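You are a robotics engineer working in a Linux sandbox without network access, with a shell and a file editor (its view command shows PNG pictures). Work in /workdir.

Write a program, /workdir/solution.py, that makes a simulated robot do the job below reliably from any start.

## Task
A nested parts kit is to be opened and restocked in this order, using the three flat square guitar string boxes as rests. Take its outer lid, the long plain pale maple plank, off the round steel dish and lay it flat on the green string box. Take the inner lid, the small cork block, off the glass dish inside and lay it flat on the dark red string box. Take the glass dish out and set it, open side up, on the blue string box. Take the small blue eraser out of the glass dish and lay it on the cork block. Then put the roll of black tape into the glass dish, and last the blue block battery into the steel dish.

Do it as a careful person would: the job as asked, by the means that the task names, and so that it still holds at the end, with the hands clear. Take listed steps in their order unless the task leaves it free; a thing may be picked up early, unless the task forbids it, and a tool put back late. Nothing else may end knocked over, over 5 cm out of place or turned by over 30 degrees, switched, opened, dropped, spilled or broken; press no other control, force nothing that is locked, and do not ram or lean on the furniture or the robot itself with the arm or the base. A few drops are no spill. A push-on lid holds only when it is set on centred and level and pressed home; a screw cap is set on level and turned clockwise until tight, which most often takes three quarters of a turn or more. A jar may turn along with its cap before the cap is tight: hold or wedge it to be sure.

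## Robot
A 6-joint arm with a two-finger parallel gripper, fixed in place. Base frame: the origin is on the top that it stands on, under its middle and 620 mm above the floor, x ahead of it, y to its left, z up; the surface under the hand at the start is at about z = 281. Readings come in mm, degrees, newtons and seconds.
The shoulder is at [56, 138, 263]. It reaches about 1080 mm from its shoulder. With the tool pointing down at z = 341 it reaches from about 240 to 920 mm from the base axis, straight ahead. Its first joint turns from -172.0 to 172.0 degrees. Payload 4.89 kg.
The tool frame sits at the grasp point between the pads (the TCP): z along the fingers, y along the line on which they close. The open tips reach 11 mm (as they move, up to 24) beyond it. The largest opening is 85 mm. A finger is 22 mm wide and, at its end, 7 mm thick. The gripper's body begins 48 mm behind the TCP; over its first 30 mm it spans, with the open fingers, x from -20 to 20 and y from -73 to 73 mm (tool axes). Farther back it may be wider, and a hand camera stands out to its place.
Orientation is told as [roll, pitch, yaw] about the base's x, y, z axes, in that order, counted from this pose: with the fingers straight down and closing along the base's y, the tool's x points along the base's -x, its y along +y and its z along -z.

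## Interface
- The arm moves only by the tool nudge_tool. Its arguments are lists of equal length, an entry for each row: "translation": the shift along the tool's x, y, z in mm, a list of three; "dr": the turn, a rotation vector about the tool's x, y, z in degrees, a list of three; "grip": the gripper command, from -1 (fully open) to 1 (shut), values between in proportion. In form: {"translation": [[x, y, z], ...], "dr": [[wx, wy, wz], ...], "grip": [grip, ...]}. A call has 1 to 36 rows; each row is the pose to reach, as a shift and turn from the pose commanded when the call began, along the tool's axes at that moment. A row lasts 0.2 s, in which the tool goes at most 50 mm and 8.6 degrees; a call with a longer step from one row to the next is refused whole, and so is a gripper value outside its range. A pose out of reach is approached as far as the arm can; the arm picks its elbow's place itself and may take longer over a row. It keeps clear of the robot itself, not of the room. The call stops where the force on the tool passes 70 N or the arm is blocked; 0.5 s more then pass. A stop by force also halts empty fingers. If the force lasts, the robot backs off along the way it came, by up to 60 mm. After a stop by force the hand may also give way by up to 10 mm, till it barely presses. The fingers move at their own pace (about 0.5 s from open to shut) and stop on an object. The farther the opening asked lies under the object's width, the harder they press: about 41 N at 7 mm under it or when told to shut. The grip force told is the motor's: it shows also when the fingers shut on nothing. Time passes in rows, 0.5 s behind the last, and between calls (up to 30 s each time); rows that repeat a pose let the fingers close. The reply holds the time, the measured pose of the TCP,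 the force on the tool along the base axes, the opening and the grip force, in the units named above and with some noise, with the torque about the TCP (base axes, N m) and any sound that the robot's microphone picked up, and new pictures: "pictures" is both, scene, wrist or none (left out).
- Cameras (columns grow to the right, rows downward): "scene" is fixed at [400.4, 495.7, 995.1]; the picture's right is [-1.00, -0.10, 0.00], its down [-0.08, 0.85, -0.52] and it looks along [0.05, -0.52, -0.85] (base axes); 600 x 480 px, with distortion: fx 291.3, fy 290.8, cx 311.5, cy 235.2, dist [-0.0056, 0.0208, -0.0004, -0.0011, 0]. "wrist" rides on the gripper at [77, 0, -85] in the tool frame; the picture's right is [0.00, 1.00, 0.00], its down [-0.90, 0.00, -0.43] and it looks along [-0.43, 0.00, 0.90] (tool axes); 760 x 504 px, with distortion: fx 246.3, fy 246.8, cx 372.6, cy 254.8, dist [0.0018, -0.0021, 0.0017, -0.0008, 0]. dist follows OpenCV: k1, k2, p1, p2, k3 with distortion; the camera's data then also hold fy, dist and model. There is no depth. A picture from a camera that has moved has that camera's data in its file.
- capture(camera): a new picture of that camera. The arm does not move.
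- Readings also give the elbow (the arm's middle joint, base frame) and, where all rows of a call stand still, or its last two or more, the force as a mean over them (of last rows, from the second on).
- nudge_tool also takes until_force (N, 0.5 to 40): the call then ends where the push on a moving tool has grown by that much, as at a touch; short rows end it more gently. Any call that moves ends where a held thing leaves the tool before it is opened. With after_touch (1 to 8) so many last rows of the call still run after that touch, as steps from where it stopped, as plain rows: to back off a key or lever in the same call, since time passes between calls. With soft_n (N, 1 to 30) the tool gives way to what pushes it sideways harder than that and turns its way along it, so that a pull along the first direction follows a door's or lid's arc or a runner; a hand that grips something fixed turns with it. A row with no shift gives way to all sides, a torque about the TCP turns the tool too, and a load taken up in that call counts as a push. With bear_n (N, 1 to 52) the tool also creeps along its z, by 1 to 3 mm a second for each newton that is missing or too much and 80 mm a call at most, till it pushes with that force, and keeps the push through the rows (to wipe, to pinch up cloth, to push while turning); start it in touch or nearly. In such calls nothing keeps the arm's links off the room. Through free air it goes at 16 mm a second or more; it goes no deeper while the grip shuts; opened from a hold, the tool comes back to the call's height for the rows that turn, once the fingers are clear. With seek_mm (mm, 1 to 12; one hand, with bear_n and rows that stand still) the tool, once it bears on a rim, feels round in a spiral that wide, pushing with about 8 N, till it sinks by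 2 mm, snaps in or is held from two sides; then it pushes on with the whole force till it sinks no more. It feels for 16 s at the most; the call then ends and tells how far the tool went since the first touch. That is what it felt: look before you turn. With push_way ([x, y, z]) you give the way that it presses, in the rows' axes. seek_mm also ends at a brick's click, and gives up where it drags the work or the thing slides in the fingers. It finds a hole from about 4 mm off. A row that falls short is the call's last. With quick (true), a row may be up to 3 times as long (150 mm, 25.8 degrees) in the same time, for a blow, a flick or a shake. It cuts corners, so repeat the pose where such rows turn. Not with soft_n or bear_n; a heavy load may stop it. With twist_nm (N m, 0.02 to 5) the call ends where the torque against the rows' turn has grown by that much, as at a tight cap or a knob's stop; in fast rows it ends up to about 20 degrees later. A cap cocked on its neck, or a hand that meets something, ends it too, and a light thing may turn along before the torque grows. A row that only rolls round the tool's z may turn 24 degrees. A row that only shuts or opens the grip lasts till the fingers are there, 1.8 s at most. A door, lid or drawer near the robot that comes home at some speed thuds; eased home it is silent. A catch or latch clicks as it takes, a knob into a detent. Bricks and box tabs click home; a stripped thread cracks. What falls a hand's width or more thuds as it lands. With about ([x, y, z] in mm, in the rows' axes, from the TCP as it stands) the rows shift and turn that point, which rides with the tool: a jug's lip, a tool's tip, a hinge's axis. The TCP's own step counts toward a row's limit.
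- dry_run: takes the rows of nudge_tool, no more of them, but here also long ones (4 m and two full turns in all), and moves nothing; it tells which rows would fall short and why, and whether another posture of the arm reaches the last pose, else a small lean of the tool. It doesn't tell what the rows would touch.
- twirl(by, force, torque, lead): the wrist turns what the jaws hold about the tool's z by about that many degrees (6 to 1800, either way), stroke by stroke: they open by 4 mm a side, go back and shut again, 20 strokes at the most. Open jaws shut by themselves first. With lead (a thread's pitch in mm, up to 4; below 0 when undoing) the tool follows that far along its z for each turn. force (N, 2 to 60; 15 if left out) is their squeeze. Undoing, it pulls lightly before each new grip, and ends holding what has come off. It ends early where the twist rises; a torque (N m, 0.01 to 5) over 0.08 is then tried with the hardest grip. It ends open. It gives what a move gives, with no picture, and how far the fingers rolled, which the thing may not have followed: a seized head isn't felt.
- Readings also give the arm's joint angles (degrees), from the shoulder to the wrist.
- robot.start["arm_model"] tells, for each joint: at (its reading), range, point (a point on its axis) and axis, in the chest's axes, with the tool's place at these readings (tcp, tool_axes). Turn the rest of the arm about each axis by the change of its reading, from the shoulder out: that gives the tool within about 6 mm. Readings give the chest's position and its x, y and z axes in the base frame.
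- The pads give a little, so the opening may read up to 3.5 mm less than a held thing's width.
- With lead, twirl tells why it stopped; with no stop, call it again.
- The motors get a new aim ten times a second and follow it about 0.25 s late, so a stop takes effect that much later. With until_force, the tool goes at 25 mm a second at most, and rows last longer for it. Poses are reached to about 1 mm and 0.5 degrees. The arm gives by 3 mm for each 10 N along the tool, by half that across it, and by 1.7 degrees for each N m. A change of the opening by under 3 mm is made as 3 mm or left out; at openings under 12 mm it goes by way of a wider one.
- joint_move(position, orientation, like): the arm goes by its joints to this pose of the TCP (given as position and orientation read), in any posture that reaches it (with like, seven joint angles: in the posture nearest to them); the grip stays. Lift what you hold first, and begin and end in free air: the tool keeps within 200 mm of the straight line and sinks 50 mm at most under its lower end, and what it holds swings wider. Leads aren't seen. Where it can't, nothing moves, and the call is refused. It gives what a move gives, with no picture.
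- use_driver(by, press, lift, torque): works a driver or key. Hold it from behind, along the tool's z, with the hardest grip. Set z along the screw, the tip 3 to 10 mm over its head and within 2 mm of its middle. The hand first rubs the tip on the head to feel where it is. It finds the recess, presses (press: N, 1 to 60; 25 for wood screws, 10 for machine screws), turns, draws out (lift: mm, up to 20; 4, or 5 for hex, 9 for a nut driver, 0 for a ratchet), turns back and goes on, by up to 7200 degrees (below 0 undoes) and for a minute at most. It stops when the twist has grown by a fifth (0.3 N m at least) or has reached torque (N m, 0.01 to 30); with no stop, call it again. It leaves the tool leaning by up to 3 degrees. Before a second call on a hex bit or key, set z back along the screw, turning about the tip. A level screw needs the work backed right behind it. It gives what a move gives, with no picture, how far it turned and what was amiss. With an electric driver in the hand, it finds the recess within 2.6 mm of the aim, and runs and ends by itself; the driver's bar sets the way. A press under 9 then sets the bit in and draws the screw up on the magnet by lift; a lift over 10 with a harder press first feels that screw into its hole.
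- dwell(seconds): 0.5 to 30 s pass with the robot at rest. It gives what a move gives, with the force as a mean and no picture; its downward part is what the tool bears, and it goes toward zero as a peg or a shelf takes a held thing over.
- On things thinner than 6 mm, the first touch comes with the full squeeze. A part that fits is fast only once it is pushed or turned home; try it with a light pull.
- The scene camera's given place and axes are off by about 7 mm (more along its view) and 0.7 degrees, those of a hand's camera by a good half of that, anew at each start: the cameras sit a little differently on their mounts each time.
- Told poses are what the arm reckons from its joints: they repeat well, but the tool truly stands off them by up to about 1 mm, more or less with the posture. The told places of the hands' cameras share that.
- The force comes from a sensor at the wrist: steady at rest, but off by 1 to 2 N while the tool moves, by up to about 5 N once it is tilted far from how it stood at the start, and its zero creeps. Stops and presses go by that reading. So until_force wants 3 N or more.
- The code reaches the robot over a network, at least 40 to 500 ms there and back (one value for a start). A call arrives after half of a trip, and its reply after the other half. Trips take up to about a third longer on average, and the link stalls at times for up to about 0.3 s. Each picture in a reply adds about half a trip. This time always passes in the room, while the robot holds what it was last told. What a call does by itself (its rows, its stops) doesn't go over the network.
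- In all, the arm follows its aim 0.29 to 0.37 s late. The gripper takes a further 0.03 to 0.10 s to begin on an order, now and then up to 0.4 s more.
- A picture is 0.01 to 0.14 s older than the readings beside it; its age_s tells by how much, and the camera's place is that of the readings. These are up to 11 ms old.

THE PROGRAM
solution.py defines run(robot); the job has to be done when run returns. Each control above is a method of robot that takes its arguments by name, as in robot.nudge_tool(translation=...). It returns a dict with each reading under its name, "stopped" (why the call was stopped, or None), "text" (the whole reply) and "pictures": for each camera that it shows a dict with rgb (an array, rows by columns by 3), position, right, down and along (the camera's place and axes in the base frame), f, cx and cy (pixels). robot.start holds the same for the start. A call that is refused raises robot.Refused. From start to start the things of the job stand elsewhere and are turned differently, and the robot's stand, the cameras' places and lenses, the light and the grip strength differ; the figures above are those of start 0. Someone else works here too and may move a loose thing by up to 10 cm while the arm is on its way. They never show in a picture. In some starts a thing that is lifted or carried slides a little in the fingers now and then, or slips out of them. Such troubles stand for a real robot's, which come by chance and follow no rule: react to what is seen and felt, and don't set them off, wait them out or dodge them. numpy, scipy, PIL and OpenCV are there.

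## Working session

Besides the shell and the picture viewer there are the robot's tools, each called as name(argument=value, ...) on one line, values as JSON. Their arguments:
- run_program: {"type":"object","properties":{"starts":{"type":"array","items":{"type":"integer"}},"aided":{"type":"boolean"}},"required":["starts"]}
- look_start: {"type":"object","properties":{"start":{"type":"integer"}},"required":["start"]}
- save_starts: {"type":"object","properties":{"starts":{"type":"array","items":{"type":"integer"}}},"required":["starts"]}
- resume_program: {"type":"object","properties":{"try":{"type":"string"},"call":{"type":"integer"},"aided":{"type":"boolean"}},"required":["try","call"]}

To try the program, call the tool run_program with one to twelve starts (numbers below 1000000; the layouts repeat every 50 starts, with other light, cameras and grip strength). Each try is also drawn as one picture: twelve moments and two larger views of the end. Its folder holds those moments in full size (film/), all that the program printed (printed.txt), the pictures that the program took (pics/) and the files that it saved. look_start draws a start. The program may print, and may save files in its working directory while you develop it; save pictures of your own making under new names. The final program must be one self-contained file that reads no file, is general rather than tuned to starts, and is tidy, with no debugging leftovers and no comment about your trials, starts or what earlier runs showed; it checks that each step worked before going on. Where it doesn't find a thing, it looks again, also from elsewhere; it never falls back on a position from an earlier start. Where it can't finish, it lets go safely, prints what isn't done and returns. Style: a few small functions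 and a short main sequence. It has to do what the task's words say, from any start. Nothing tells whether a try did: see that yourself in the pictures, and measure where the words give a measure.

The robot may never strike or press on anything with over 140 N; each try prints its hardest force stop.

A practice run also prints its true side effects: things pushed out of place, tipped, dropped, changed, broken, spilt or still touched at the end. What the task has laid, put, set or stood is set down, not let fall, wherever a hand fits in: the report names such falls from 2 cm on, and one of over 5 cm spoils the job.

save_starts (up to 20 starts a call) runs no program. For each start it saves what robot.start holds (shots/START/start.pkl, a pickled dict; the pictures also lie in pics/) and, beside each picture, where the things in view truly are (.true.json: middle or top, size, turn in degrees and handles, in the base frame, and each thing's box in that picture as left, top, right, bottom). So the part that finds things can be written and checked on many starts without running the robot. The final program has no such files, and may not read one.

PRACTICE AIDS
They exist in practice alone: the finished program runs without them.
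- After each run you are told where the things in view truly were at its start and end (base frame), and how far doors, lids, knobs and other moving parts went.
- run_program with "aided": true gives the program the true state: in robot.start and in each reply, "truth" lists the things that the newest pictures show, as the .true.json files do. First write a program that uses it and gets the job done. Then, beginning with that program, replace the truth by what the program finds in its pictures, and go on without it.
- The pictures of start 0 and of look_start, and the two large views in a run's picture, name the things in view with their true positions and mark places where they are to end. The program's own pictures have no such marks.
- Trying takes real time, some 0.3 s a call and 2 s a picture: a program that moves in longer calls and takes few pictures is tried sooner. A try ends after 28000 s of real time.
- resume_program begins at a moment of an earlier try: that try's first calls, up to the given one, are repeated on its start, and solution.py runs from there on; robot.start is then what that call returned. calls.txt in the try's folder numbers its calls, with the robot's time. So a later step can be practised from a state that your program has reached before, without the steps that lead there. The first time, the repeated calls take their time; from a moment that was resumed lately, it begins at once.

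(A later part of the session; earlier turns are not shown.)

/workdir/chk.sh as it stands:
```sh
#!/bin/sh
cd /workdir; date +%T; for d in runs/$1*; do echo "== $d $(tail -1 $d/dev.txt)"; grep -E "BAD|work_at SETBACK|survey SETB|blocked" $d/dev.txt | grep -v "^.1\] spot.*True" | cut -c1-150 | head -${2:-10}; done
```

run_program(starts=[31,11,13,14,16,17,19,21,22,24,30,32], aided=true)

```text
start 31: the program ran to its end; ended at 520 s after 242 calls; force stops 0; side effects: none; picture: runs/018_start31/film.png
truly, at the start (base frame, mm): maple blank middle [680.0, 200.0, 342.0], turned 180.0 degrees; green string box middle [539.0, 72.0, 286.0], turned -86.0 degrees; red string box middle [721.0, 409.0, 286.0], turned -55.0 degrees; glass dish middle [680.0, 200.0, 307.0], turned 180.0 degrees; blue string box middle [488.0, 232.0, 286.0], turned -88.0 degrees; black insulating tape middle [886.0, 33.0, 290.0], turned -107.0 degrees; block battery middle [1101.0, -16.0, 305.0], turned 116.0 degrees; steel parts dish middle [680.0, 200.0, 302.0], turned 180.0 degrees; kitchen scale tare button middle [305.0, 86.0, 300.0], slid to -0.0 (shut 0.0, open 2.0); kitchen scale middle [360.0, 0.0, 290.0], turned 180.0 degrees; lab beaker middle [515.0, -70.0, 329.0], turned 180.0 degrees
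truly, at the end (base frame, mm): maple blank middle [582.0, 44.0, 301.0], turned 138.0 degrees; green string box middle [571.0, 50.0, 285.0], turned -89.0 degrees; cork sanding block middle [722.0, 409.0, 296.0], turned -165.0 degrees; red string box middle [721.0, 409.0, 286.0], turned -55.0 degrees; glass dish middle [488.0, 231.0, 302.0], turned -165.0 degrees; blue string box middle [488.0, 232.0, 286.0], turned -88.0 degrees; blue fret eraser middle [722.0, 409.0, 304.0], turned -165.0 degrees; black insulating tape middle [490.0, 227.0, 303.0], turned -93.0 degrees; block battery middle [678.0, 200.0, 319.0], turned 42.0 degrees; steel parts dish middle [680.0, 200.0, 302.0], turned 180.0 degrees; kitchen scale tare button middle [305.0, 86.0, 300.0], slid to -0.0 (shut 0.0, open 2.0); kitchen scale middle [360.0, 0.0, 290.0], turned 180.0 degrees; lab beaker middle [515.0, -70.0, 329.0], turned 180.0 degrees
truly, parts that move: kitchen scale tare button slides from 0 (shut) to 2 (open) mm: -0 at the start, -0 to -0 on the way, -0 at the end; white jig wire turns from -8 (shut) to 22 (open) degrees: 12 at the start, 12 to 12 on the way, 12 at the end; red pliers handle turns from 0 (shut) to 32 (open) degrees: -0 at the start, -0 to -0 on the way, -0 at the end

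start 11: the program ran to its end; ended at 425 s after 212 calls; force stops 0; side effects: none; picture: runs/018_start11/film.png
truly, at the start (base frame, mm): maple blank middle [680.0, 150.0, 342.0], turned 180.0 degrees; green string box middle [630.0, -47.0, 286.0], turned 3.0 degrees; red string box middle [657.0, 336.0, 286.0], turned 35.0 degrees; glass dish middle [680.0, 150.0, 307.0], turned 180.0 degrees; blue string box middle [465.0, 293.0, 286.0], turned -37.0 degrees; black insulating tape middle [817.0, -21.0, 290.0], turned 43.0 degrees; block battery middle [1042.0, 39.0, 305.0], turned -178.0 degrees; steel parts dish middle [680.0, 150.0, 302.0], turned 180.0 degrees; lab beaker middle [515.0, -120.0, 329.0], turned 180.0 degrees; kitchen scale middle [360.0, -50.0, 290.0], turned 180.0 degrees; kitchen scale tare button middle [305.0, 36.0, 300.0], slid to -0.0 (shut 0.0, open 2.0)
truly, at the end (base frame, mm): maple blank middle [631.0, -45.0, 301.0], turned 165.0 degrees; green string box middle [630.0, -47.0, 285.0], turned 3.0 degrees; cork sanding block middle [658.0, 336.0, 296.0], turned -165.0 degrees; red string box middle [657.0, 336.0, 286.0], turned 35.0 degrees; glass dish middle [465.0, 296.0, 302.0], turned -163.0 degrees; blue string box middle [465.0, 293.0, 286.0], turned -37.0 degrees; blue fret eraser middle [657.0, 337.0, 304.0], turned -164.0 degrees; black insulating tape middle [466.0, 291.0, 303.0], turned 62.0 degrees; block battery middle [679.0, 150.0, 319.0], turned -178.0 degrees; steel parts dish middle [680.0, 150.0, 302.0], turned 180.0 degrees
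truly, parts that move: kitchen scale tare button slides from 0 (shut) to 2 (open) mm: -0 at the start, -0 to -0 on the way, -0 at the end; white jig wire turns from -8 (shut) to 22 (open) degrees: 12 at the start, 12 to 12 on the way, 12 at the end; red pliers handle turns from 0 (shut) to 32 (open) degrees: -0 at the start, -0 to -0 on the way, -0 at the end

start 13: the program ran to its end; ended at 437 s after 212 calls; force stops 0; side effects: none; picture: runs/018_start13/film.png
truly, at the start (base frame, mm): maple blank middle [680.0, 200.0, 342.0], turned 180.0 degrees; green string box middle [748.0, -39.0, 286.0], turned 111.0 degrees; red string box middle [683.0, 393.0, 286.0], turned 78.0 degrees; glass dish middle [680.0, 200.0, 307.0], turned 180.0 degrees; blue string box middle [476.0, 397.0, 286.0], turned 5.0 degrees; black insulating tape middle [797.0, 178.0, 290.0], turned 1.0 degrees; block battery middle [815.0, 55.0, 305.0], turned -121.0 degrees; steel parts dish middle [680.0, 200.0, 302.0], turned 180.0 degrees; kitchen scale tare button middle [305.0, 86.0, 300.0], slid to -0.0 (shut 0.0, open 2.0); kitchen scale middle [360.0, 0.0, 290.0], turned 180.0 degrees; lab beaker middle [515.0, -70.0, 329.0], turned 180.0 degrees
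truly, at the end (base frame, mm): maple blank middle [750.0, -36.0, 301.0], turned 174.0 degrees; green string box middle [748.0, -39.0, 285.0], turned 111.0 degrees; cork sanding block middle [684.0, 394.0, 296.0], turned -165.0 degrees; red string box middle [683.0, 393.0, 286.0], turned 78.0 degrees; glass dish middle [478.0, 396.0, 302.0], turned -150.0 degrees; blue string box middle [476.0, 397.0, 286.0], turned 5.0 degrees; blue fret eraser middle [683.0, 394.0, 304.0], turned -151.0 degrees; black insulating tape middle [478.0, 393.0, 303.0], turned 0.0 degrees; block battery middle [680.0, 198.0, 319.0], turned -124.0 degrees; steel parts dish middle [680.0, 200.0, 302.0], turned -180.0 degrees; kitchen scale tare button middle [305.0, 86.0, 300.0], slid to -0.0 (shut 0.0, open 2.0)
truly, parts that move: kitchen scale tare button slides from 0 (shut) to 2 (open) mm: -0 at the start, -0 to -0 on the way, -0 at the end; red pliers handle turns from 0 (shut) to 32 (open) degrees: -0 at the start, -0 to -0 on the way, -0 at the end; white jig wire turns from -8 (shut) to 22 (open) degrees: 12 at the start, 12 to 12 on the way, 12 at the end

start 14: the program ran to its end; ended at 76 s after 40 calls; force stops 0; side effects: none; picture: runs/018_start14/film.png
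truly, at the start (base frame, mm): maple blank middle [680.0, 200.0, 342.0], turned 180.0 degrees; green string box middle [673.0, 0.0, 286.0], turned 140.0 degrees; red string box middle [733.0, 357.0, 286.0], turned 66.0 degrees; glass dish middle [680.0, 200.0, 307.0], turned 180.0 degrees; blue string box middle [515.0, 294.0, 286.0], turned -121.0 degrees; black insulating tape middle [909.0, 166.0, 290.0], turned -178.0 degrees; block battery middle [910.0, -61.0, 305.0], turned 130.0 degrees; steel parts dish middle [680.0, 200.0, 302.0], turned 180.0 degrees; kitchen scale tare button middle [305.0, 86.0, 300.0], slid to -0.0 (shut 0.0, open 2.0); kitchen scale middle [360.0, 0.0, 290.0], turned 180.0 degrees; lab beaker middle [515.0, -70.0, 329.0], turned 180.0 degrees
truly, at the end (base frame, mm): maple blank middle [680.0, 200.0, 342.0], turned 180.0 degrees; green string box middle [673.0, 0.0, 286.0], turned 140.0 degrees; red string box middle [733.0, 357.0, 286.0], turned 66.0 degrees; glass dish middle [680.0, 200.0, 307.0], turned 180.0 degrees; blue string box middle [515.0, 294.0, 286.0], turned -121.0 degrees; black insulating tape middle [909.0, 166.0, 290.0], turned -178.0 degrees; block battery middle [910.0, -61.0, 305.0], turned 130.0 degrees; steel parts dish middle [680.0, 200.0, 302.0], turned 180.0 degrees; yellow polishing cloth middle [907.0, 297.0, 283.0], its own corners [[967.0, 387.0, 282.0], [815.0, 357.0, 283.0], [853.0, 209.0, 284.0], [999.0, 237.0, 283.0]], 97% lying open; spare control knob middle [920.0, 100.0, 288.0], turned 180.0 degrees; lab beaker middle [515.0, -70.0, 329.0], turned 180.0 degrees; spare control knob middle [960.0, 88.0, 288.0], turned 180.0 degrees; kitchen scale tare button middle [305.0, 86.0, 300.0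], slid to -0.0 (shut 0.0, open 2.0); kitchen scale middle [360.0, 0.0, 290.0], turned 180.0 degrees
truly, parts that move: kitchen scale tare button slides from 0 (shut) to 2 (open) mm: -0 at the start, -0 to -0 on the way, -0 at the end
Setback: the maple plank was not found.
Setback: the maple plank was not found.
Setback: the maple plank was not found.
Not done: the maple plank was not seen to rest on the green box.
Not done: the cork block was not seen to rest on the red box.
Not done: the glass dish was not seen to rest on the blue box.
Not done: the eraser was not seen to rest on the cork block.
Not done: the tape was not seen to rest on the glass dish.
Not done: the battery was not seen to rest on the steel dish.

start 16: the program ran to its end; ended at 486 s after 229 calls; force stops 0; side effects: none; picture: runs/018_start16/film.png
truly, at the start (base frame, mm): maple blank middle [680.0, 200.0, 342.0], turned 180.0 degrees; green string box middle [783.0, -64.0, 286.0], turned -27.0 degrees; red string box middle [739.0, 346.0, 286.0], turned -1.0 degrees; glass dish middle [680.0, 200.0, 307.0], turned 180.0 degrees; blue string box middle [483.0, 333.0, 286.0], turned 13.0 degrees; black insulating tape middle [950.0, -21.0, 290.0], turned 21.0 degrees; block battery middle [781.0, 74.0, 305.0], turned 126.0 degrees; steel parts dish middle [680.0, 200.0, 302.0], turned 180.0 degrees; kitchen scale tare button middle [305.0, 86.0, 300.0], slid to -0.0 (shut 0.0, open 2.0); kitchen scale middle [360.0, 0.0, 290.0], turned 180.0 degrees
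truly, at the end (base frame, mm): maple blank middle [792.0, -46.0, 301.0], turned 162.0 degrees; green string box middle [783.0, -64.0, 285.0], turned -27.0 degrees; cork sanding block middle [739.0, 346.0, 296.0], turned -165.0 degrees; red string box middle [739.0, 346.0, 286.0], turned -1.0 degrees; glass dish middle [484.0, 332.0, 302.0], turned -166.0 degrees; blue string box middle [483.0, 333.0, 286.0], turned 13.0 degrees; blue fret eraser middle [740.0, 346.0, 304.0], turned -165.0 degrees; black insulating tape middle [483.0, 337.0, 303.0], turned 26.0 degrees; block battery middle [681.0, 199.0, 319.0], turned 173.0 degrees; steel parts dish middle [680.0, 200.0, 302.0], turned 180.0 degrees
truly, parts that move: kitchen scale tare button slides from 0 (shut) to 2 (open) mm: -0 at the start, -0 to -0 on the way, -0 at the end; red pliers handle turns from 0 (shut) to 32 (open) degrees: -0 at the start, -0 to -0 on the way, -0 at the end; white jig wire turns from -8 (shut) to 22 (open) degrees: 12 at the start, 12 to 12 on the way, 12 at the end

start 17: the program ran to its end; ended at 461 s after 212 calls; force stops 0; side effects: none; picture: runs/018_start17/film.png
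truly, at the start (base frame, mm): maple blank middle [680.0, 200.0, 342.0], turned 180.0 degrees; green string box middle [769.0, -74.0, 286.0], turned 70.0 degrees; red string box middle [663.0, 359.0, 286.0], turned 78.0 degrees; glass dish middle [680.0, 200.0, 307.0], turned 180.0 degrees; blue string box middle [404.0, 352.0, 286.0], turned -104.0 degrees; black insulating tape middle [834.0, 49.0, 290.0], turned -134.0 degrees; block battery middle [794.0, 281.0, 305.0], turned -106.0 degrees; steel parts dish middle [680.0, 200.0, 302.0], turned 180.0 degrees; lab beaker middle [515.0, -70.0, 329.0], turned 180.0 degrees; kitchen scale middle [360.0, 0.0, 290.0], turned 180.0 degrees; kitchen scale tare button middle [305.0, 86.0, 300.0], slid to -0.0 (shut 0.0, open 2.0)
truly, at the end (base frame, mm): maple blank middle [771.0, -52.0, 301.0], turned 168.0 degrees; green string box middle [769.0, -74.0, 285.0], turned 70.0 degrees; cork sanding block middle [665.0, 358.0, 296.0], turned -166.0 degrees; red string box middle [663.0, 359.0, 286.0], turned 78.0 degrees; glass dish middle [405.0, 350.0, 302.0], turned -164.0 degrees; blue string box middle [404.0, 352.0, 286.0], turned -104.0 degrees; blue fret eraser middle [664.0, 358.0, 304.0], turned -164.0 degrees; black insulating tape middle [406.0, 344.0, 303.0], turned -109.0 degrees; block battery middle [679.0, 199.0, 319.0], turned -124.0 degrees; steel parts dish middle [680.0, 200.0, 302.0], turned -180.0 degrees; kitchen scale tare button middle [305.0, 86.0, 300.0], slid to -0.0 (shut 0.0, open 2.0)
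truly, parts that move: kitchen scale tare button slides from 0 (shut) to 2 (open) mm: -0 at the start, -0 to -0 on the way, -0 at the end; white jig wire turns from -8 (shut) to 22 (open) degrees: 12 at the start, 12 to 12 on the way, 12 at the end; red pliers handle turns from 0 (shut) to 32 (open) degrees: -0 at the start, -0 to -0 on the way, -0 at the end

start 19: the program ran to its end; ended at 500 s after 229 calls; force stops 0; side effects: none; picture: runs/018_start19/film.png
truly, at the start (base frame, mm): maple blank middle [680.0, 200.0, 342.0], turned 180.0 degrees; green string box middle [831.0, -55.0, 286.0], turned -150.0 degrees; red string box middle [678.0, 343.0, 286.0], turned 94.0 degrees; glass dish middle [680.0, 200.0, 307.0], turned 180.0 degrees; blue string box middle [484.0, 408.0, 286.0], turned -90.0 degrees; black insulating tape middle [971.0, 14.0, 290.0], turned -81.0 degrees; block battery middle [971.0, 137.0, 305.0], turned 16.0 degrees; steel parts dish middle [680.0, 200.0, 302.0], turned 180.0 degrees; kitchen scale tare button middle [305.0, 86.0, 300.0], slid to -0.0 (shut 0.0, open 2.0)
truly, at the end (base frame, mm): maple blank middle [834.0, -37.0, 301.0], turned 159.0 degrees; cork sanding block middle [679.0, 343.0, 296.0], turned 180.0 degrees; red string box middle [678.0, 343.0, 286.0], turned 94.0 degrees; glass dish middle [485.0, 406.0, 302.0], turned -135.0 degrees; blue string box middle [484.0, 408.0, 286.0], turned -90.0 degrees; blue fret eraser middle [678.0, 342.0, 304.0], turned -135.0 degrees; black insulating tape middle [487.0, 402.0, 303.0], turned -36.0 degrees; steel parts dish middle [680.0, 200.0, 302.0], turned 180.0 degrees
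truly, parts that move: kitchen scale tare button slides from 0 (shut) to 2 (open) mm: -0 at the start, -0 to -0 on the way, -0 at the end; white jig wire turns from -8 (shut) to 22 (open) degrees: 12 at the start, 12 to 12 on the way, 12 at the end; red pliers handle turns from 0 (shut) to 32 (open) degrees: -0 at the start, -0 to -0 on the way, -0 at the end

start 21: the program ran to its end; ended at 449 s after 212 calls; force stops 0; side effects: none; picture: runs/018_start21/film.png
truly, at the start (base frame, mm): maple blank middle [680.0, 200.0, 342.0], turned 180.0 degrees; green string box middle [685.0, -61.0, 286.0], turned -143.0 degrees; red string box middle [706.0, 357.0, 286.0], turned 40.0 degrees; glass dish middle [680.0, 200.0, 307.0], turned 180.0 degrees; blue string box middle [463.0, 199.0, 286.0], turned 139.0 degrees; black insulating tape middle [727.0, 53.0, 290.0], turned 175.0 degrees; block battery middle [1016.0, 22.0, 305.0], turned 101.0 degrees; steel parts dish middle [680.0, 200.0, 302.0], turned 180.0 degrees; kitchen scale tare button middle [305.0, 86.0, 300.0], slid to -0.0 (shut 0.0, open 2.0)
truly, at the end (base frame, mm): maple blank middle [688.0, -38.0, 301.0], turned 159.0 degrees; green string box middle [685.0, -61.0, 285.0], turned -143.0 degrees; cork sanding block middle [707.0, 356.0, 296.0], turned -165.0 degrees; red string box middle [706.0, 357.0, 286.0], turned 40.0 degrees; glass dish middle [464.0, 198.0, 302.0], turned -149.0 degrees; blue string box middle [463.0, 199.0, 286.0], turned 139.0 degrees; blue fret eraser middle [708.0, 356.0, 304.0], turned -149.0 degrees; black insulating tape middle [466.0, 194.0, 303.0], turned -155.0 degrees; block battery middle [681.0, 200.0, 319.0], turned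 104.0 degrees; steel parts dish middle [680.0, 200.0, 302.0], turned 180.0 degrees; kitchen scale tare button middle [305.0, 86.0, 300.0], slid to -0.0 (shut 0.0, open 2.0); kitchen scale middle [360.0, 0.0, 290.0], turned 180.0 degrees
truly, parts that move: kitchen scale tare button slides from 0 (shut) to 2 (open) mm: -0 at the start, -0 to -0 on the way, -0 at the end; red pliers handle turns from 0 (shut) to 32 (open) degrees: -0 at the start, -0 to -0 on the way, -0 at the end; white jig wire turns from -8 (shut) to 22 (open) degrees: 12 at the start, 12 to 12 on the way, 12 at the end

start 22: the program ran to its end; ended at 471 s after 214 calls; force stops 0; side effects: none; picture: runs/018_start22/film.png
truly, at the start (base frame, mm): maple blank middle [680.0, 200.0, 342.0], turned 180.0 degrees; green string box middle [822.0, -52.0, 286.0], turned 65.0 degrees; red string box middle [705.0, 361.0, 286.0], turned -104.0 degrees; glass dish middle [680.0, 200.0, 307.0], turned 180.0 degrees; blue string box middle [505.0, 392.0, 286.0], turned 176.0 degrees; black insulating tape middle [928.0, 177.0, 290.0], turned -101.0 degrees; block battery middle [976.0, 14.0, 305.0], turned -30.0 degrees; steel parts dish middle [680.0, 200.0, 302.0], turned 180.0 degrees; kitchen scale tare button middle [305.0, 86.0, 300.0], slid to -0.0 (shut 0.0, open 2.0); kitchen scale middle [360.0, 0.0, 290.0], turned 180.0 degrees
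truly, at the end (base frame, mm): maple blank middle [823.0, -36.0, 301.0], turned 174.0 degrees; cork sanding block middle [706.0, 360.0, 296.0], turned -165.0 degrees; red string box middle [705.0, 361.0, 286.0], turned -104.0 degrees; glass dish middle [505.0, 392.0, 302.0], turned -180.0 degrees; blue string box middle [505.0, 392.0, 286.0], turned 176.0 degrees; blue fret eraser middle [705.0, 360.0, 304.0], turned 180.0 degrees; black insulating tape middle [507.0, 388.0, 303.0], turned -117.0 degrees; steel parts dish middle [680.0, 200.0, 302.0], turned 180.0 degrees
truly, parts that move: kitchen scale tare button slides from 0 (shut) to 2 (open) mm: -0 at the start, -0 to -0 on the way, -0 at the end; white jig wire turns from -8 (shut) to 22 (open) degrees: 12 at the start, 12 to 12 on the way, 12 at the end; red pliers handle turns from 0 (shut) to 32 (open) degrees: -0 at the start, -0 to -0 on the way, -0 at the end

start 24: the program ran to its end; ended at 545 s after 230 calls; force stops 0; side effects: none; picture: runs/018_start24/film.png
truly, at the start (base frame, mm): maple blank middle [680.0, 200.0, 342.0], turned 180.0 degrees; green string box middle [645.0, 14.0, 286.0], turned -30.0 degrees; red string box middle [757.0, 350.0, 286.0], turned 3.0 degrees; glass dish middle [680.0, 200.0, 307.0], turned 180.0 degrees; blue string box middle [510.0, 339.0, 286.0], turned -98.0 degrees; black insulating tape middle [964.0, -14.0, 290.0], turned -9.0 degrees; block battery middle [812.0, 6.0, 305.0], turned 45.0 degrees; steel parts dish middle [680.0, 200.0, 302.0], turned 180.0 degrees; lab beaker middle [515.0, -70.0, 329.0], turned 180.0 degrees; kitchen scale middle [360.0, 0.0, 290.0], turned 180.0 degrees; kitchen scale tare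 button middle [305.0, 86.0, 300.0], slid to -0.0 (shut 0.0, open 2.0)
truly, at the end (base frame, mm): maple blank middle [646.0, 16.0, 301.0], turned 150.0 degrees; green string box middle [645.0, 14.0, 285.0], turned -30.0 degrees; cork sanding block middle [758.0, 350.0, 296.0], turned -165.0 degrees; red string box middle [757.0, 350.0, 286.0], turned 3.0 degrees; glass dish middle [511.0, 342.0, 302.0], turned 136.0 degrees; blue string box middle [510.0, 339.0, 286.0], turned -98.0 degrees; blue fret eraser middle [758.0, 350.0, 304.0], turned -165.0 degrees; black insulating tape middle [510.0, 339.0, 303.0], turned 7.0 degrees; block battery middle [680.0, 198.0, 319.0], turned 38.0 degrees; steel parts dish middle [680.0, 200.0, 302.0], turned -180.0 degrees; kitchen scale tare button middle [305.0, 86.0, 300.0], slid to -0.0 (shut 0.0, open 2.0)
truly, parts that move: kitchen scale tare button slides from 0 (shut) to 2 (open) mm: -0 at the start, -0 to -0 on the way, -0 at the end; red pliers handle turns from 0 (shut) to 32 (open) degrees: -0 at the start, -0 to -0 on the way, -0 at the end; white jig wire turns from -8 (shut) to 22 (open) degrees: 12 at the start, 12 to 12 on the way, 12 at the end

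start 30: the program ran to its end; ended at 523 s after 229 calls; force stops 0; side effects: none; picture: runs/018_start30/film.png
truly, at the start (base frame, mm): maple blank middle [680.0, 150.0, 342.0], turned 180.0 degrees; green string box middle [535.0, 37.0, 286.0], turned 100.0 degrees; red string box middle [725.0, 328.0, 286.0], turned -135.0 degrees; glass dish middle [680.0, 150.0, 307.0], turned 180.0 degrees; blue string box middle [515.0, 296.0, 286.0], turned -19.0 degrees; black insulating tape middle [826.0, -42.0, 290.0], turned -14.0 degrees; block battery middle [923.0, -39.0, 305.0], turned -83.0 degrees; steel parts dish middle [680.0, 150.0, 302.0], turned 180.0 degrees; kitchen scale tare button middle [305.0, 36.0, 300.0], slid to -0.0 (shut 0.0, open 2.0); kitchen scale middle [360.0, -50.0, 290.0], turned 180.0 degrees; lab beaker middle [515.0, -120.0, 329.0], turned 180.0 degrees
truly, at the end (base frame, mm): maple blank middle [535.0, 37.0, 301.0], turned 135.0 degrees; green string box middle [535.0, 37.0, 285.0], turned 100.0 degrees; cork sanding block middle [726.0, 328.0, 296.0], turned -165.0 degrees; red string box middle [725.0, 328.0, 286.0], turned -135.0 degrees; glass dish middle [515.0, 295.0, 302.0], turned -121.0 degrees; blue string box middle [515.0, 296.0, 286.0], turned -19.0 degrees; blue fret eraser middle [726.0, 328.0, 304.0], turned -150.0 degrees; black insulating tape middle [518.0, 290.0, 303.0], turned 50.0 degrees; block battery middle [680.0, 150.0, 319.0], turned -11.0 degrees; steel parts dish middle [680.0, 150.0, 302.0], turned 180.0 degrees; yellow polishing cloth middle [907.0, 247.0, 283.0], its own corners [[966.0, 337.0, 282.0], [815.0, 308.0, 283.0], [853.0, 160.0, 284.0], [999.0,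 187.0, 283.0]], 97% lying open; kitchen scale tare button middle [305.0, 36.0, 300.0], slid to -0.0 (shut 0.0, open 2.0)
truly, parts that move: kitchen scale tare button slides from 0 (shut) to 2 (open) mm: -0 at the start, -0 to -0 on the way, -0 at the end; red pliers handle turns from 0 (shut) to 32 (open) degrees: -0 at the start, -0 to -0 on the way, -0 at the end; white jig wire turns from -8 (shut) to 22 (open) degrees: 12 at the start, 12 to 12 on the way, 12 at the end

start 32: the program ran to its end; ended at 444 s after 212 calls; force stops 0; side effects: none; picture: runs/018_start32/film.png
truly, at the start (base frame, mm): maple blank middle [680.0, 200.0, 342.0], turned 180.0 degrees; green string box middle [657.0, -42.0, 286.0], turned 41.0 degrees; red string box middle [694.0, 367.0, 286.0], turned 140.0 degrees; glass dish middle [680.0, 200.0, 307.0], turned 180.0 degrees; blue string box middle [388.0, 281.0, 286.0], turned 163.0 degrees; black insulating tape middle [846.0, 55.0, 290.0], turned 132.0 degrees; block battery middle [763.0, 61.0, 305.0], turned -12.0 degrees; steel parts dish middle [680.0, 200.0, 302.0], turned 180.0 degrees; lab beaker middle [515.0, -70.0, 329.0], turned 180.0 degrees; kitchen scale middle [360.0, 0.0, 290.0], turned 180.0 degrees; kitchen scale tare button middle [305.0, 86.0, 300.0], slid to -0.0 (shut 0.0, open 2.0)
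truly, at the end (base frame, mm): maple blank middle [660.0, -34.0, 301.0], turned 156.0 degrees; green string box middle [657.0, -42.0, 285.0], turned 41.0 degrees; cork sanding block middle [695.0, 367.0, 296.0], turned -165.0 degrees; red string box middle [694.0, 367.0, 286.0], turned 140.0 degrees; glass dish middle [390.0, 283.0, 302.0], turned -135.0 degrees; blue string box middle [388.0, 281.0, 286.0], turned 163.0 degrees; blue fret eraser middle [696.0, 366.0, 304.0], turned -161.0 degrees; black insulating tape middle [391.0, 276.0, 303.0], turned 138.0 degrees; block battery middle [679.0, 200.0, 319.0], turned -13.0 degrees; steel parts dish middle [680.0, 200.0, 302.0], turned 180.0 degrees; kitchen scale tare button middle [305.0, 86.0, 300.0], slid to -0.0 (shut 0.0, open 2.0); kitchen scale middle [360.0, 0.0, 290.0], turned 180.0 degrees
truly, parts that move: kitchen scale tare button slides from 0 (shut) to 2 (open) mm: -0 at the start, -0 to -0 on the way, -0 at the end; red pliers handle turns from 0 (shut) to 32 (open) degrees: -0 at the start, -0 to -0 on the way, -0 at the end; white jig wire turns from -8 (shut) to 22 (open) degrees: 12 at the start, 12 to 12 on the way, 12 at the end
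```

```bash
cd /workdir && wc -l src/*.py && cat build.sh && ./chk.sh 018 && cat runs/018_start14/dev.txt | head -80
```

```text
  110 src/a_head.py
  133 src/b_things.py
   54 src/c_view.py
   68 src/d_find.py
  199 src/e_survey.py
  190 src/f_arm.py
  141 src/g_plan.py
  310 src/h_act.py
 1205 total
#!/bin/sh
# build.sh [clean|log|truth]
cd /workdir; cat src/*.py > solution.py
case $1 in log) echo "_TRUTH=False" >> solution.py; cat dev/hook.py >> solution.py;; truth) echo "_TRUTH=True" >> solution.py; cat dev/hook.py >> solution.py;; esac
python3 -c "compile(open('solution.py').read(),'s','exec')"; cat src/*.py | wc -l
02:22:32
== runs/018_start11 [212] end clock 425.3 real 769
== runs/018_start13 [212] end clock 437.3 real 786
== runs/018_start14 [40] end clock 75.5 real 131
[13] spot maple plank 6 False 0.17 None 0 (300, 70, 22) BAD
[13] survey SETBACK the maple plank was not found
[14] spot green box 1 True 0.75 [676.4 -18.6 281. ] 50 (100, 100, 9) err [  3.4 -18.6   0. ] yaw -0 tilt 0 BAD
[14] spot red box 1 True 0.41 [737.3 347.3 281. ] 66 (100, 100, 9) err [ 4.3 -9.7  0. ] yaw 0 tilt 0 BAD
[26] spot maple plank 6 False 0.25 None 0 (300, 70, 22) BAD
[26] survey SETBACK the maple plank was not found
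[27] spot green box 1 True 0.75 [676.4 -18.6 281. ] 50 (100, 100, 9) err [  3.4 -18.6   0. ] yaw -0 tilt 0 BAD
[27] spot red box 1 True 0.41 [737.  347.3 281. ] 66 (100, 100, 9) err [ 4.  -9.7  0. ] yaw 0 tilt 0 BAD
[39] spot maple plank 6 False 0.27 None 0 (300, 70, 22) BAD
[39] survey SETBACK the maple plank was not found
== runs/018_start16 [229] end clock 486.2 real 843
== runs/018_start17 [212] end clock 461.0 real 789
== runs/018_start19 [229] end clock 500.2 real 847
== runs/018_start21 [212] end clock 448.8 real 783
== runs/018_start22 [214] end clock 470.9 real 826
[151] spot tape 1 True 0.69 [932.3 178.1 280.9] 45 (50, 50, 17) err [ 4.3  1.1 -0.1] yaw 0 tilt 0 BAD
== runs/018_start24 [230] end clock 545.2 real 916
== runs/018_start30 [229] end clock 523.0 real 860
== runs/018_start31 [242] end clock 519.5 real 849
[128] spot glass dish 1 False 0.13 [679.2 200.3 294.6] 0 (84, 84, 24) err [-0.8  0.3 -0.4] yaw 0 tilt 0 BAD
== runs/018_start32 [212] end clock 443.6 real 785
[1] spot green box 1 True 0.77 [676.1 -18.2 281. ] 50 (100, 100, 9) err [  3.1 -18.2   0. ] yaw 0 tilt 0 BAD
[1] spot red box 1 True 0.42 [737.1 347.1 281. ] 66 (100, 100, 9) err [ 4.1 -9.9  0. ] yaw 0 tilt 0 BAD
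[13] calibrate [-0.7  0.  -1.4 -0.3  0.1  0.3] (0.9s)
[13] spot maple plank 6 False 0.17 None 0 (300, 70, 22) BAD
[13] survey SETBACK the maple plank was not found
[14] spot green box 1 True 0.75 [676.4 -18.6 281. ] 50 (100, 100, 9) err [  3.4 -18.6   0. ] yaw -0 tilt 0 BAD
[14] spot red box 1 True 0.41 [737.3 347.3 281. ] 66 (100, 100, 9) err [ 4.3 -9.7  0. ] yaw 0 tilt 0 BAD
[26] calibrate [-0.8 -0.6 -1.4 -0.4  0.1  0.3] (1.1s)
[26] spot maple plank 6 False 0.25 None 0 (300, 70, 22) BAD
[26] survey SETBACK the maple plank was not found
[27] spot green box 1 True 0.75 [676.4 -18.6 281. ] 50 (100, 100, 9) err [  3.4 -18.6   0. ] yaw -0 tilt 0 BAD
[27] spot red box 1 True 0.41 [737.  347.3 281. ] 66 (100, 100, 9) err [ 4.  -9.7  0. ] yaw 0 tilt 0 BAD
[39] calibrate [-0.7 -0.3 -1.9 -0.4  0.1  0.4] (1.2s)
[39] spot maple plank 6 False 0.27 None 0 (300, 70, 22) BAD
[39] survey SETBACK the maple plank was not found
[40] end clock 75.5 real 131
```

```bash
cd /workdir && cat src/a_head.py src/b_things.py src/c_view.py src/d_find.py
```

```text
"""Opens the nested parts kit and restocks it.

The hand camera first surveys the bench: the pictures calibrate the camera's mount and give
the back board and the heights of the clutter. Each step then looks for its two things,
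moves one onto the other, and looks again; it is repeated until it is seen to hold.
Lengths are in mm and angles in degrees, in the base frame.
"""
from dataclasses import dataclass, replace
from itertools import dropwhile, product

import cv2
import numpy as np
from scipy import ndimage
from scipy.spatial.transform import Rotation

UP = np.array([0.0, 0.0, 1.0])
LEVEL = 1 - UP
FINGERS_DOWN = np.diag([-1.0, 1.0, -1.0])
NOMINAL_BENCH = 281.0
SHOULDER = np.array([60.0, 0.0, 263.0])
UPPER_ARM, FOREARM, SIDE_OFFSET, WRIST_LINK, HAND_LENGTH = 425.0, 392.0, 134.0, 100.0, 242.0
FULL_STRETCH = 808.0
WRIST_ROOM = 187.0
UPPER_ARM_ROOM = 56.0
WIDE_OPEN = 85.0
CAMERA = np.array([77.0, 0.0, -85.0])


class Setback(Exception):
    """One attempt at a step went wrong; another may work."""


# ---------------------------------------------------------------- geometry

def turn(vectors):
    """The rotation matrices of rotation vectors."""
    return Rotation.from_rotvec(vectors, degrees=True).as_matrix()


def turn_vector(matrix):
    return Rotation.from_matrix(matrix).as_rotvec(degrees=True)


def attitude(angles):
    """The rotation matrices of rows of yaw, roll and pitch."""
    return Rotation.from_euler("ZXY", angles, degrees=True).as_matrix()


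def heading(angle):
    return np.stack([np.cos(np.radians(angle)), np.sin(np.radians(angle)), 0 * angle], -1)


def bearing(vector):
    return np.degrees(np.arctan2(vector[..., 1], vector[..., 0]))


def wrap(angle, period=360):
    return (angle + period / 2) % period - period / 2


def length(vector):
    return np.linalg.norm(vector, axis=-1)


def unit(vector):
    return vector / length(vector)[..., None]


def angle_between(vectors, other):
    return np.degrees(np.arccos(np.clip(unit(vectors) @ unit(other), -1, 1)))


def apart(a, b):
    """The level distance between points."""
    return np.hypot(a[..., 0] - b[..., 0], a[..., 1] - b[..., 1])


def span(reach, step):
    return np.arange(-round(reach / step), round(reach / step) + 1) * float(step)


def lattice(*choices):
    """Every combination of the choices, one to a row."""
    return np.stack(np.meshgrid(*choices, indexing="ij"), -1).reshape(-1, len(choices)) * 1.0


def block(*ranges, step=10):
    """Points that fill a block."""
    return lattice(*(np.linspace(a, b, int(np.ceil((b - a) / step)) + 1) for a, b in ranges))


def level_grid(centre, reach, step):
    """A level square of points around the centre, indexed by [y, x]."""
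    x, y = np.meshgrid(span(reach, step), span(reach, step))
    return np.float32(np.dstack([x, y, 0 * x]) + centre)


def ramp(value, zero, one):
    return np.clip((value - zero) / (one - zero), 0, 1)


def mean_seen(samples):
    """The mean over the views that show each point, masked where none does."""
    return np.ma.masked_invalid(samples).mean(0)


def blur(image, sigma):
    return cv2.GaussianBlur(np.float32(image), (int(4 * sigma) | 1,) * 2, sigma)


# ---------------------------------------------------------------- the things
# A colour is told by how much greener, bluer and lighter it is than the bench's wood.

def is_wood(green, blue, light):
    return (ramp(green, 0.07, 0.04) * ramp(green - 0.25 * np.maximum(blue, 0), -0.16, -0.12)
            * ramp(blue, 0.42, 0.3) * ramp(light, -1.2, -0.9))


def is_maple(green, blue, light):
    return ramp(green + 0.3 * blue, 0.0, 0.06) * ramp(green, 0.08, 0.05) * ramp(blue, 0.48, 0.36)


def is_cork(green, blue, light):
    return (ramp(green, 0.0, 0.04) * ramp(green, 0.18, 0.14) * ramp(blue, 0.42, 0.22)
            * ramp(light, -1.6, -1.1))


def is_grey(green, blue, light):
    return ramp(blue - 0.1 * light, 0.25, 0.42) * ramp(blue, 1.0, 0.8) * ramp(abs(green), 0.14, 0.08)


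def is_black(green, blue, light):
    return ramp(blue - 0.3 * light, 0.2, 0.6) * ramp(blue, 1.1, 0.7) * ramp(light, 1.2, -1.3)


def is_glass(green, blue, light):
    return ramp(green, -0.1, 0.1)


def is_green(green, blue, light):
    return ramp(green, 0.04, 0.2) * ramp(blue, 0.1, 0.4)


def is_red(green, blue, light):
    return ramp(green - 0.15 * blue, -0.1, -0.2) * ramp(blue, 0.85, 0.7) * ramp(green, -0.04, -0.1)


def is_blue(green, blue, light):
    return ramp(blue, 0.15, 1.05) * ramp(green, 0.1, 0.04) * ramp(green, -0.32, -0.24)


def is_turquoise(green, blue, light):
    return ramp(blue, 0.5, 0.9) * ramp(green, 0.02, 0.11) * ramp(green, 0.4, 0.3)


@dataclass(eq=False)
class Thing:
    """A block, or with a bore a round thing, that stands level on its foot. It counts as seen
    where its outline has that contrast; the fingers take it as deep as its bite."""
    name: str
    size: tuple
    colour: object = None
    contrast: float = 0
    bite: float = 0
    bore: float = 0
    floor: float = 0
    foot: np.ndarray = None
    yaw: float = 0.0
    failed_grasps: tuple = ()

    @property
    def top(self):
        return self.foot + self.size[2] * UP

    def seat(self, other):
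        """Where the other thing's foot is when it rests on or in the middle of this one."""
        return self.foot + self.floor * UP if other.size[0] < 2 * self.bore else self.top

    def rests_on(self, other):
        play = other.bore - self.size[0] / 2 + 2 if other.bore else 0.34 * other.size[1]
        return length(self.foot - other.seat(self)) < play

    def body(self):
        """Points on the underside and the top, in the thing's own axes."""
        x, y, z = np.array(self.size) / 2
        under = x * heading(np.arange(0, 360, 7.5)) if self.bore else block((-x, x), (-y, y), (0, 0))
        return np.array([under, under + 2 * z * UP])

    def edges(self):
        """Points along the edges and the normals of the two faces at each, in its own axes."""
        if self.bore:
            rim = self.body().reshape(-1, 3)
            return rim, unit(rim * LEVEL), np.sign(rim - 1) * UP
        half, rows = np.array(self.size) / 2, []
        for (i, j, k), a, b in product([(0, 1, 2), (1, 0, 2), (2, 0, 1)], (-1, 1), (-1, 1)):
            along, first, second = np.eye(3)[[i, j, k]] * [[1], [a], [b]]
            for part in np.linspace(-1, 1, 2 + int(30 * half[i] / half.sum()))[1:-1]:
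                rows.append([(part * along + first + second + UP) * half, first, second])
        return np.moveaxis(rows, 1, 0)

    def hull(self):
        return self.body().reshape(-1, 3) @ turn(self.yaw * UP).T + self.foot

    def outside(self, points):
        """How far the points lie outside the footprint; negative within it."""
        if self.bore:
            return apart(points, self.foot) - self.size[0] / 2
        x, y = (abs((points - self.foot) @ heading(self.yaw + 90 * k)) - self.size[k] / 2
                for k in (0, 1))
        return np.where((x > 0) & (y > 0), np.hypot(x, y), np.maximum(x, y))

    def gap(self, points):
        """The level distance from the points to those parts that reach up to them."""
        gap, height = self.outside(points), points[..., 2] - self.foot[2]
        if self.bore:
            hollow = self.bore - apart(points, self.foot)
            gap = np.where(height > self.floor, np.maximum(gap, hollow), gap)
        return np.where(height < self.size[2], gap, np.inf)


class Kit:
    def __init__(self):
        self.plank = Thing("maple plank", (300, 70, 22), is_maple, 0.38, bite=17)
        self.cork = Thing("cork block", (80, 50, 12), is_cork, 0.45, bite=9.5)
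        self.glass = Thing("glass dish", (84, 84, 24), is_glass, 0.15, bite=17, bore=38.5, floor=4)
        self.eraser = Thing("eraser", (36, 9, 4), is_turquoise, 0.55, bite=3)
        self.tape = Thing("tape", (50, 50, 17), is_black, 0.33, bite=10, bore=16.5)
        self.battery = Thing("battery", (26, 17, 45), is_blue, 0.28, bite=28)
        self.steel = Thing("steel dish", (148, 148, 42), is_grey, 0.3, bore=68, floor=14)
        self.green = Thing("green box", (100, 100, 9), is_green, 0.22)
        self.red = Thing("red box", (100, 100, 9), is_red, 0.22)
        self.blue = Thing("blue box", (100, 100, 9), is_blue, 0.3)

    def steps(self):
        """What is to go onto or into what, in that order."""
        return [(self.plank, self.green), (self.cork, self.red), (self.glass, self.blue),
                (self.eraser, self.cork), (self.tape, self.glass), (self.battery, self.steel)]

    def known(self, but=()):
        names = [thing.name for thing in but]
        return [t for t in vars(self).values() if t.foot is not None and t.name not in names]


# ---------------------------------------------------------------- pictures

class View:
    """A picture with its camera. Hidden pixels are NaN."""

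    def __init__(self, picture, mount=np.zeros(6), hiding=()):
        self.picture, self.hiding = picture, hiding
        self.remount(mount)
        self.develop()

    def develop(self):
        rgb = self.hide(blur(self.picture["rgb"], 0.8) + 6, self.hiding)
        red, green, blue = np.moveaxis(rgb, 2, 0)
        wooden = (red > green) & (green > 1.2 * blue) & (green < 2.1 * blue) & (red > 80)
        wood = np.median(rgb[wooden], axis=0) if wooden.any() else np.float32([190, 145, 95])
        red, green, blue = np.moveaxis(np.log(rgb / wood), 2, 0)
        self.colour = np.dstack([green - red - 0.36 * (blue - red), blue - red, green])

    def remount(self, mount):
        """Corrects the camera's told place by a shift and a turn in its own axes."""
        axes = np.array([self.picture[k] for k in ("right", "down", "along")], float).T
        self.eye = np.array(self.picture["position"], float) + axes @ mount[:3]
        self.axes = axes @ turn(mount[3:])

    def project(self, points):
        lens = self.picture
        k1, k2, p1, p2, k3 = (float(k) for k in lens.get("dist", np.zeros(5)))
        local = np.float32(points - np.float32(self.eye)) @ np.float32(self.axes)
        depth = np.maximum(local[..., 2], 1)
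        x, y = local[..., 0] / depth, local[..., 1] / depth
        r = x * x + y * y
        near = r < 6
        radial = r * (k1 + r * (k2 + r * k3))
        dx = x * radial + 2 * p1 * x * y + p2 * (r + 2 * x * x)
        dy = y * radial + 2 * p2 * x * y + p1 * (r + 2 * y * y)
        return (float(lens["f"]) * (x + near * dx) + float(lens["cx"]),
                float(lens.get("fy", lens["f"])) * (y + near * dy) + float(lens["cy"]))

    def hide(self, image, hulls):
        for points in hulls:
            pixels = np.stack(self.project(points), -1).clip(-9000, 9000).astype(np.int32)
            cv2.fillConvexPoly(image, cv2.convexHull(pixels), (np.nan,) * 3)
        return image

    def likeness(self, colour, hiding=()):
        """How well each pixel has that colour, from 0 to 1."""
        return self.hide(np.float32(colour(*np.moveaxis(self.colour, 2, 0))), hiding)

    def sample(self, grid, image=None):
        """What the picture, or a map of the same size, shows at a grid of points."""
        image = self.colour if image is None else image
        return cv2.remap(image, *self.project(grid), cv2.INTER_LINEAR, borderValue=(np.nan,) * 4)


def likely_places(thing, maps, reach, count=3):
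    """Copies of the thing at the places within reach where its top face stands out most."""
    step = np.clip(thing.size[1] / 16, 1.5, 2 if thing.bore else 4) * max(1, reach / 400)
    radius = np.hypot(*thing.size[:2]) / 2 + 10
    grid = level_grid(thing.top, reach + radius, step)
    seen = mean_seen([view.sample(grid, image) for view, image in maps])
    seen = np.float32(np.dstack([seen.filled(0), ~np.ma.getmaskarray(seen)]))

    def mean_under(mask):
        total = cv2.filter2D(seen, -1, np.float32(mask))
        return total[..., 0] / np.maximum(total[..., 1], 0.3 * mask.sum())

    patch = level_grid(thing.top - UP, radius, step)
    period = 1 if thing.bore else 90 if thing.size[0] == thing.size[1] else 180
    yaws = np.arange(0, period, np.clip(900 / thing.size[0], 4, 15))
    gaps = [replace(thing, yaw=yaw).outside(patch) if thing.colour is is_grey
            else replace(thing, yaw=yaw).gap(patch) for yaw in yaws]
    scores = np.array([mean_under(gap < 0) - mean_under((gap > 1) & (gap < 9)) for gap in gaps])
    best = scores.max(0) - (apart(grid, thing.foot) > reach)
    for _ in range(count):
        peak = np.unravel_index(best.argmax(), best.shape)
        best[apart(grid, grid[peak]) < max(12, thing.size[1] / 4)] = -2
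        yield replace(thing, foot=grid[peak] - thing.size[2] * UP,
                      yaw=yaws[scores[:, peak[0], peak[1]].argmax()])


def outline_contrast(thing, maps, poses):
    """For rows of x, y, z and yaw: how sharply the thing's colour ends at its outline."""
    points, first, second = (part @ turn(-poses[:, 3:] * UP) for part in thing.edges())
    points = points + poses[:, None, :3]
    pairs = [(-1, 3), (-1, -5.5)] if thing.colour is is_glass else [(-d, d) for d in (1, 2.2, 4)]
    total = count = outline = 0
    for view, image in maps:
        a, b = (((view.eye - points) * face).sum(-1, keepdims=True) for face in (first, second))
        outward = unit(np.sign(b) * (b * first - a * second) + 1e-9)
        top_only = thing.colour in (is_maple, is_cork, is_glass, is_grey)
        bounding = second[..., 2] > 0 if top_only else (a * b)[..., 0] < 0
        outline = outline | bounding
        for inner, outer in pairs:
            contrast = (view.sample(points + inner * outward, image)
                        - view.sample(points + outer * outward, image))
            total = total + bounding * np.nan_to_num(contrast)
            count = count + bounding * np.isfinite(contrast)
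    return total.sum(1) / (count.sum(1) + 1) * np.sqrt((count > 0).sum(1) / outline.sum(1))


def refine(thing, maps):
    """A score, and the thing moved level to where its outline fits best."""
    moves = lattice((0, -1, 1), (0, -1, 1), [0] if thing.bore else (0, -1, 1)) @ np.array(
        [[*heading(thing.yaw), 0], [*heading(thing.yaw + 90), 0], [0, 0, 0, 140 / thing.size[0]]])
    pose = np.append(thing.foot, thing.yaw)
    for step in (4, 3, 3, 2, 2, 1.5, 1.5, 1, 1, 0.6, 0.4, 0.25):
        scores = outline_contrast(thing, maps, pose + step * moves)
        pose = pose + step * moves[scores.argmax()]
    return scores.max(), replace(thing, foot=pose[:3], yaw=pose[3])


def variants(thing, any_face):
    """The ways in which a small block may lie at its place; a larger thing has but one."""
    short, middle, long = sorted(thing.size)
    if long > 50:
        return [thing]
    sizes = [(long, middle, short), (long, short, middle), (middle, short, long)]
    return [replace(thing, size=size, yaw=thing.yaw + swing)
            for size in (sizes if any_face else [thing.size]) if size[2] < 4 * size[1]
            for swing in ((0, 45, 90, 135) if short > 10 else [0])]
```

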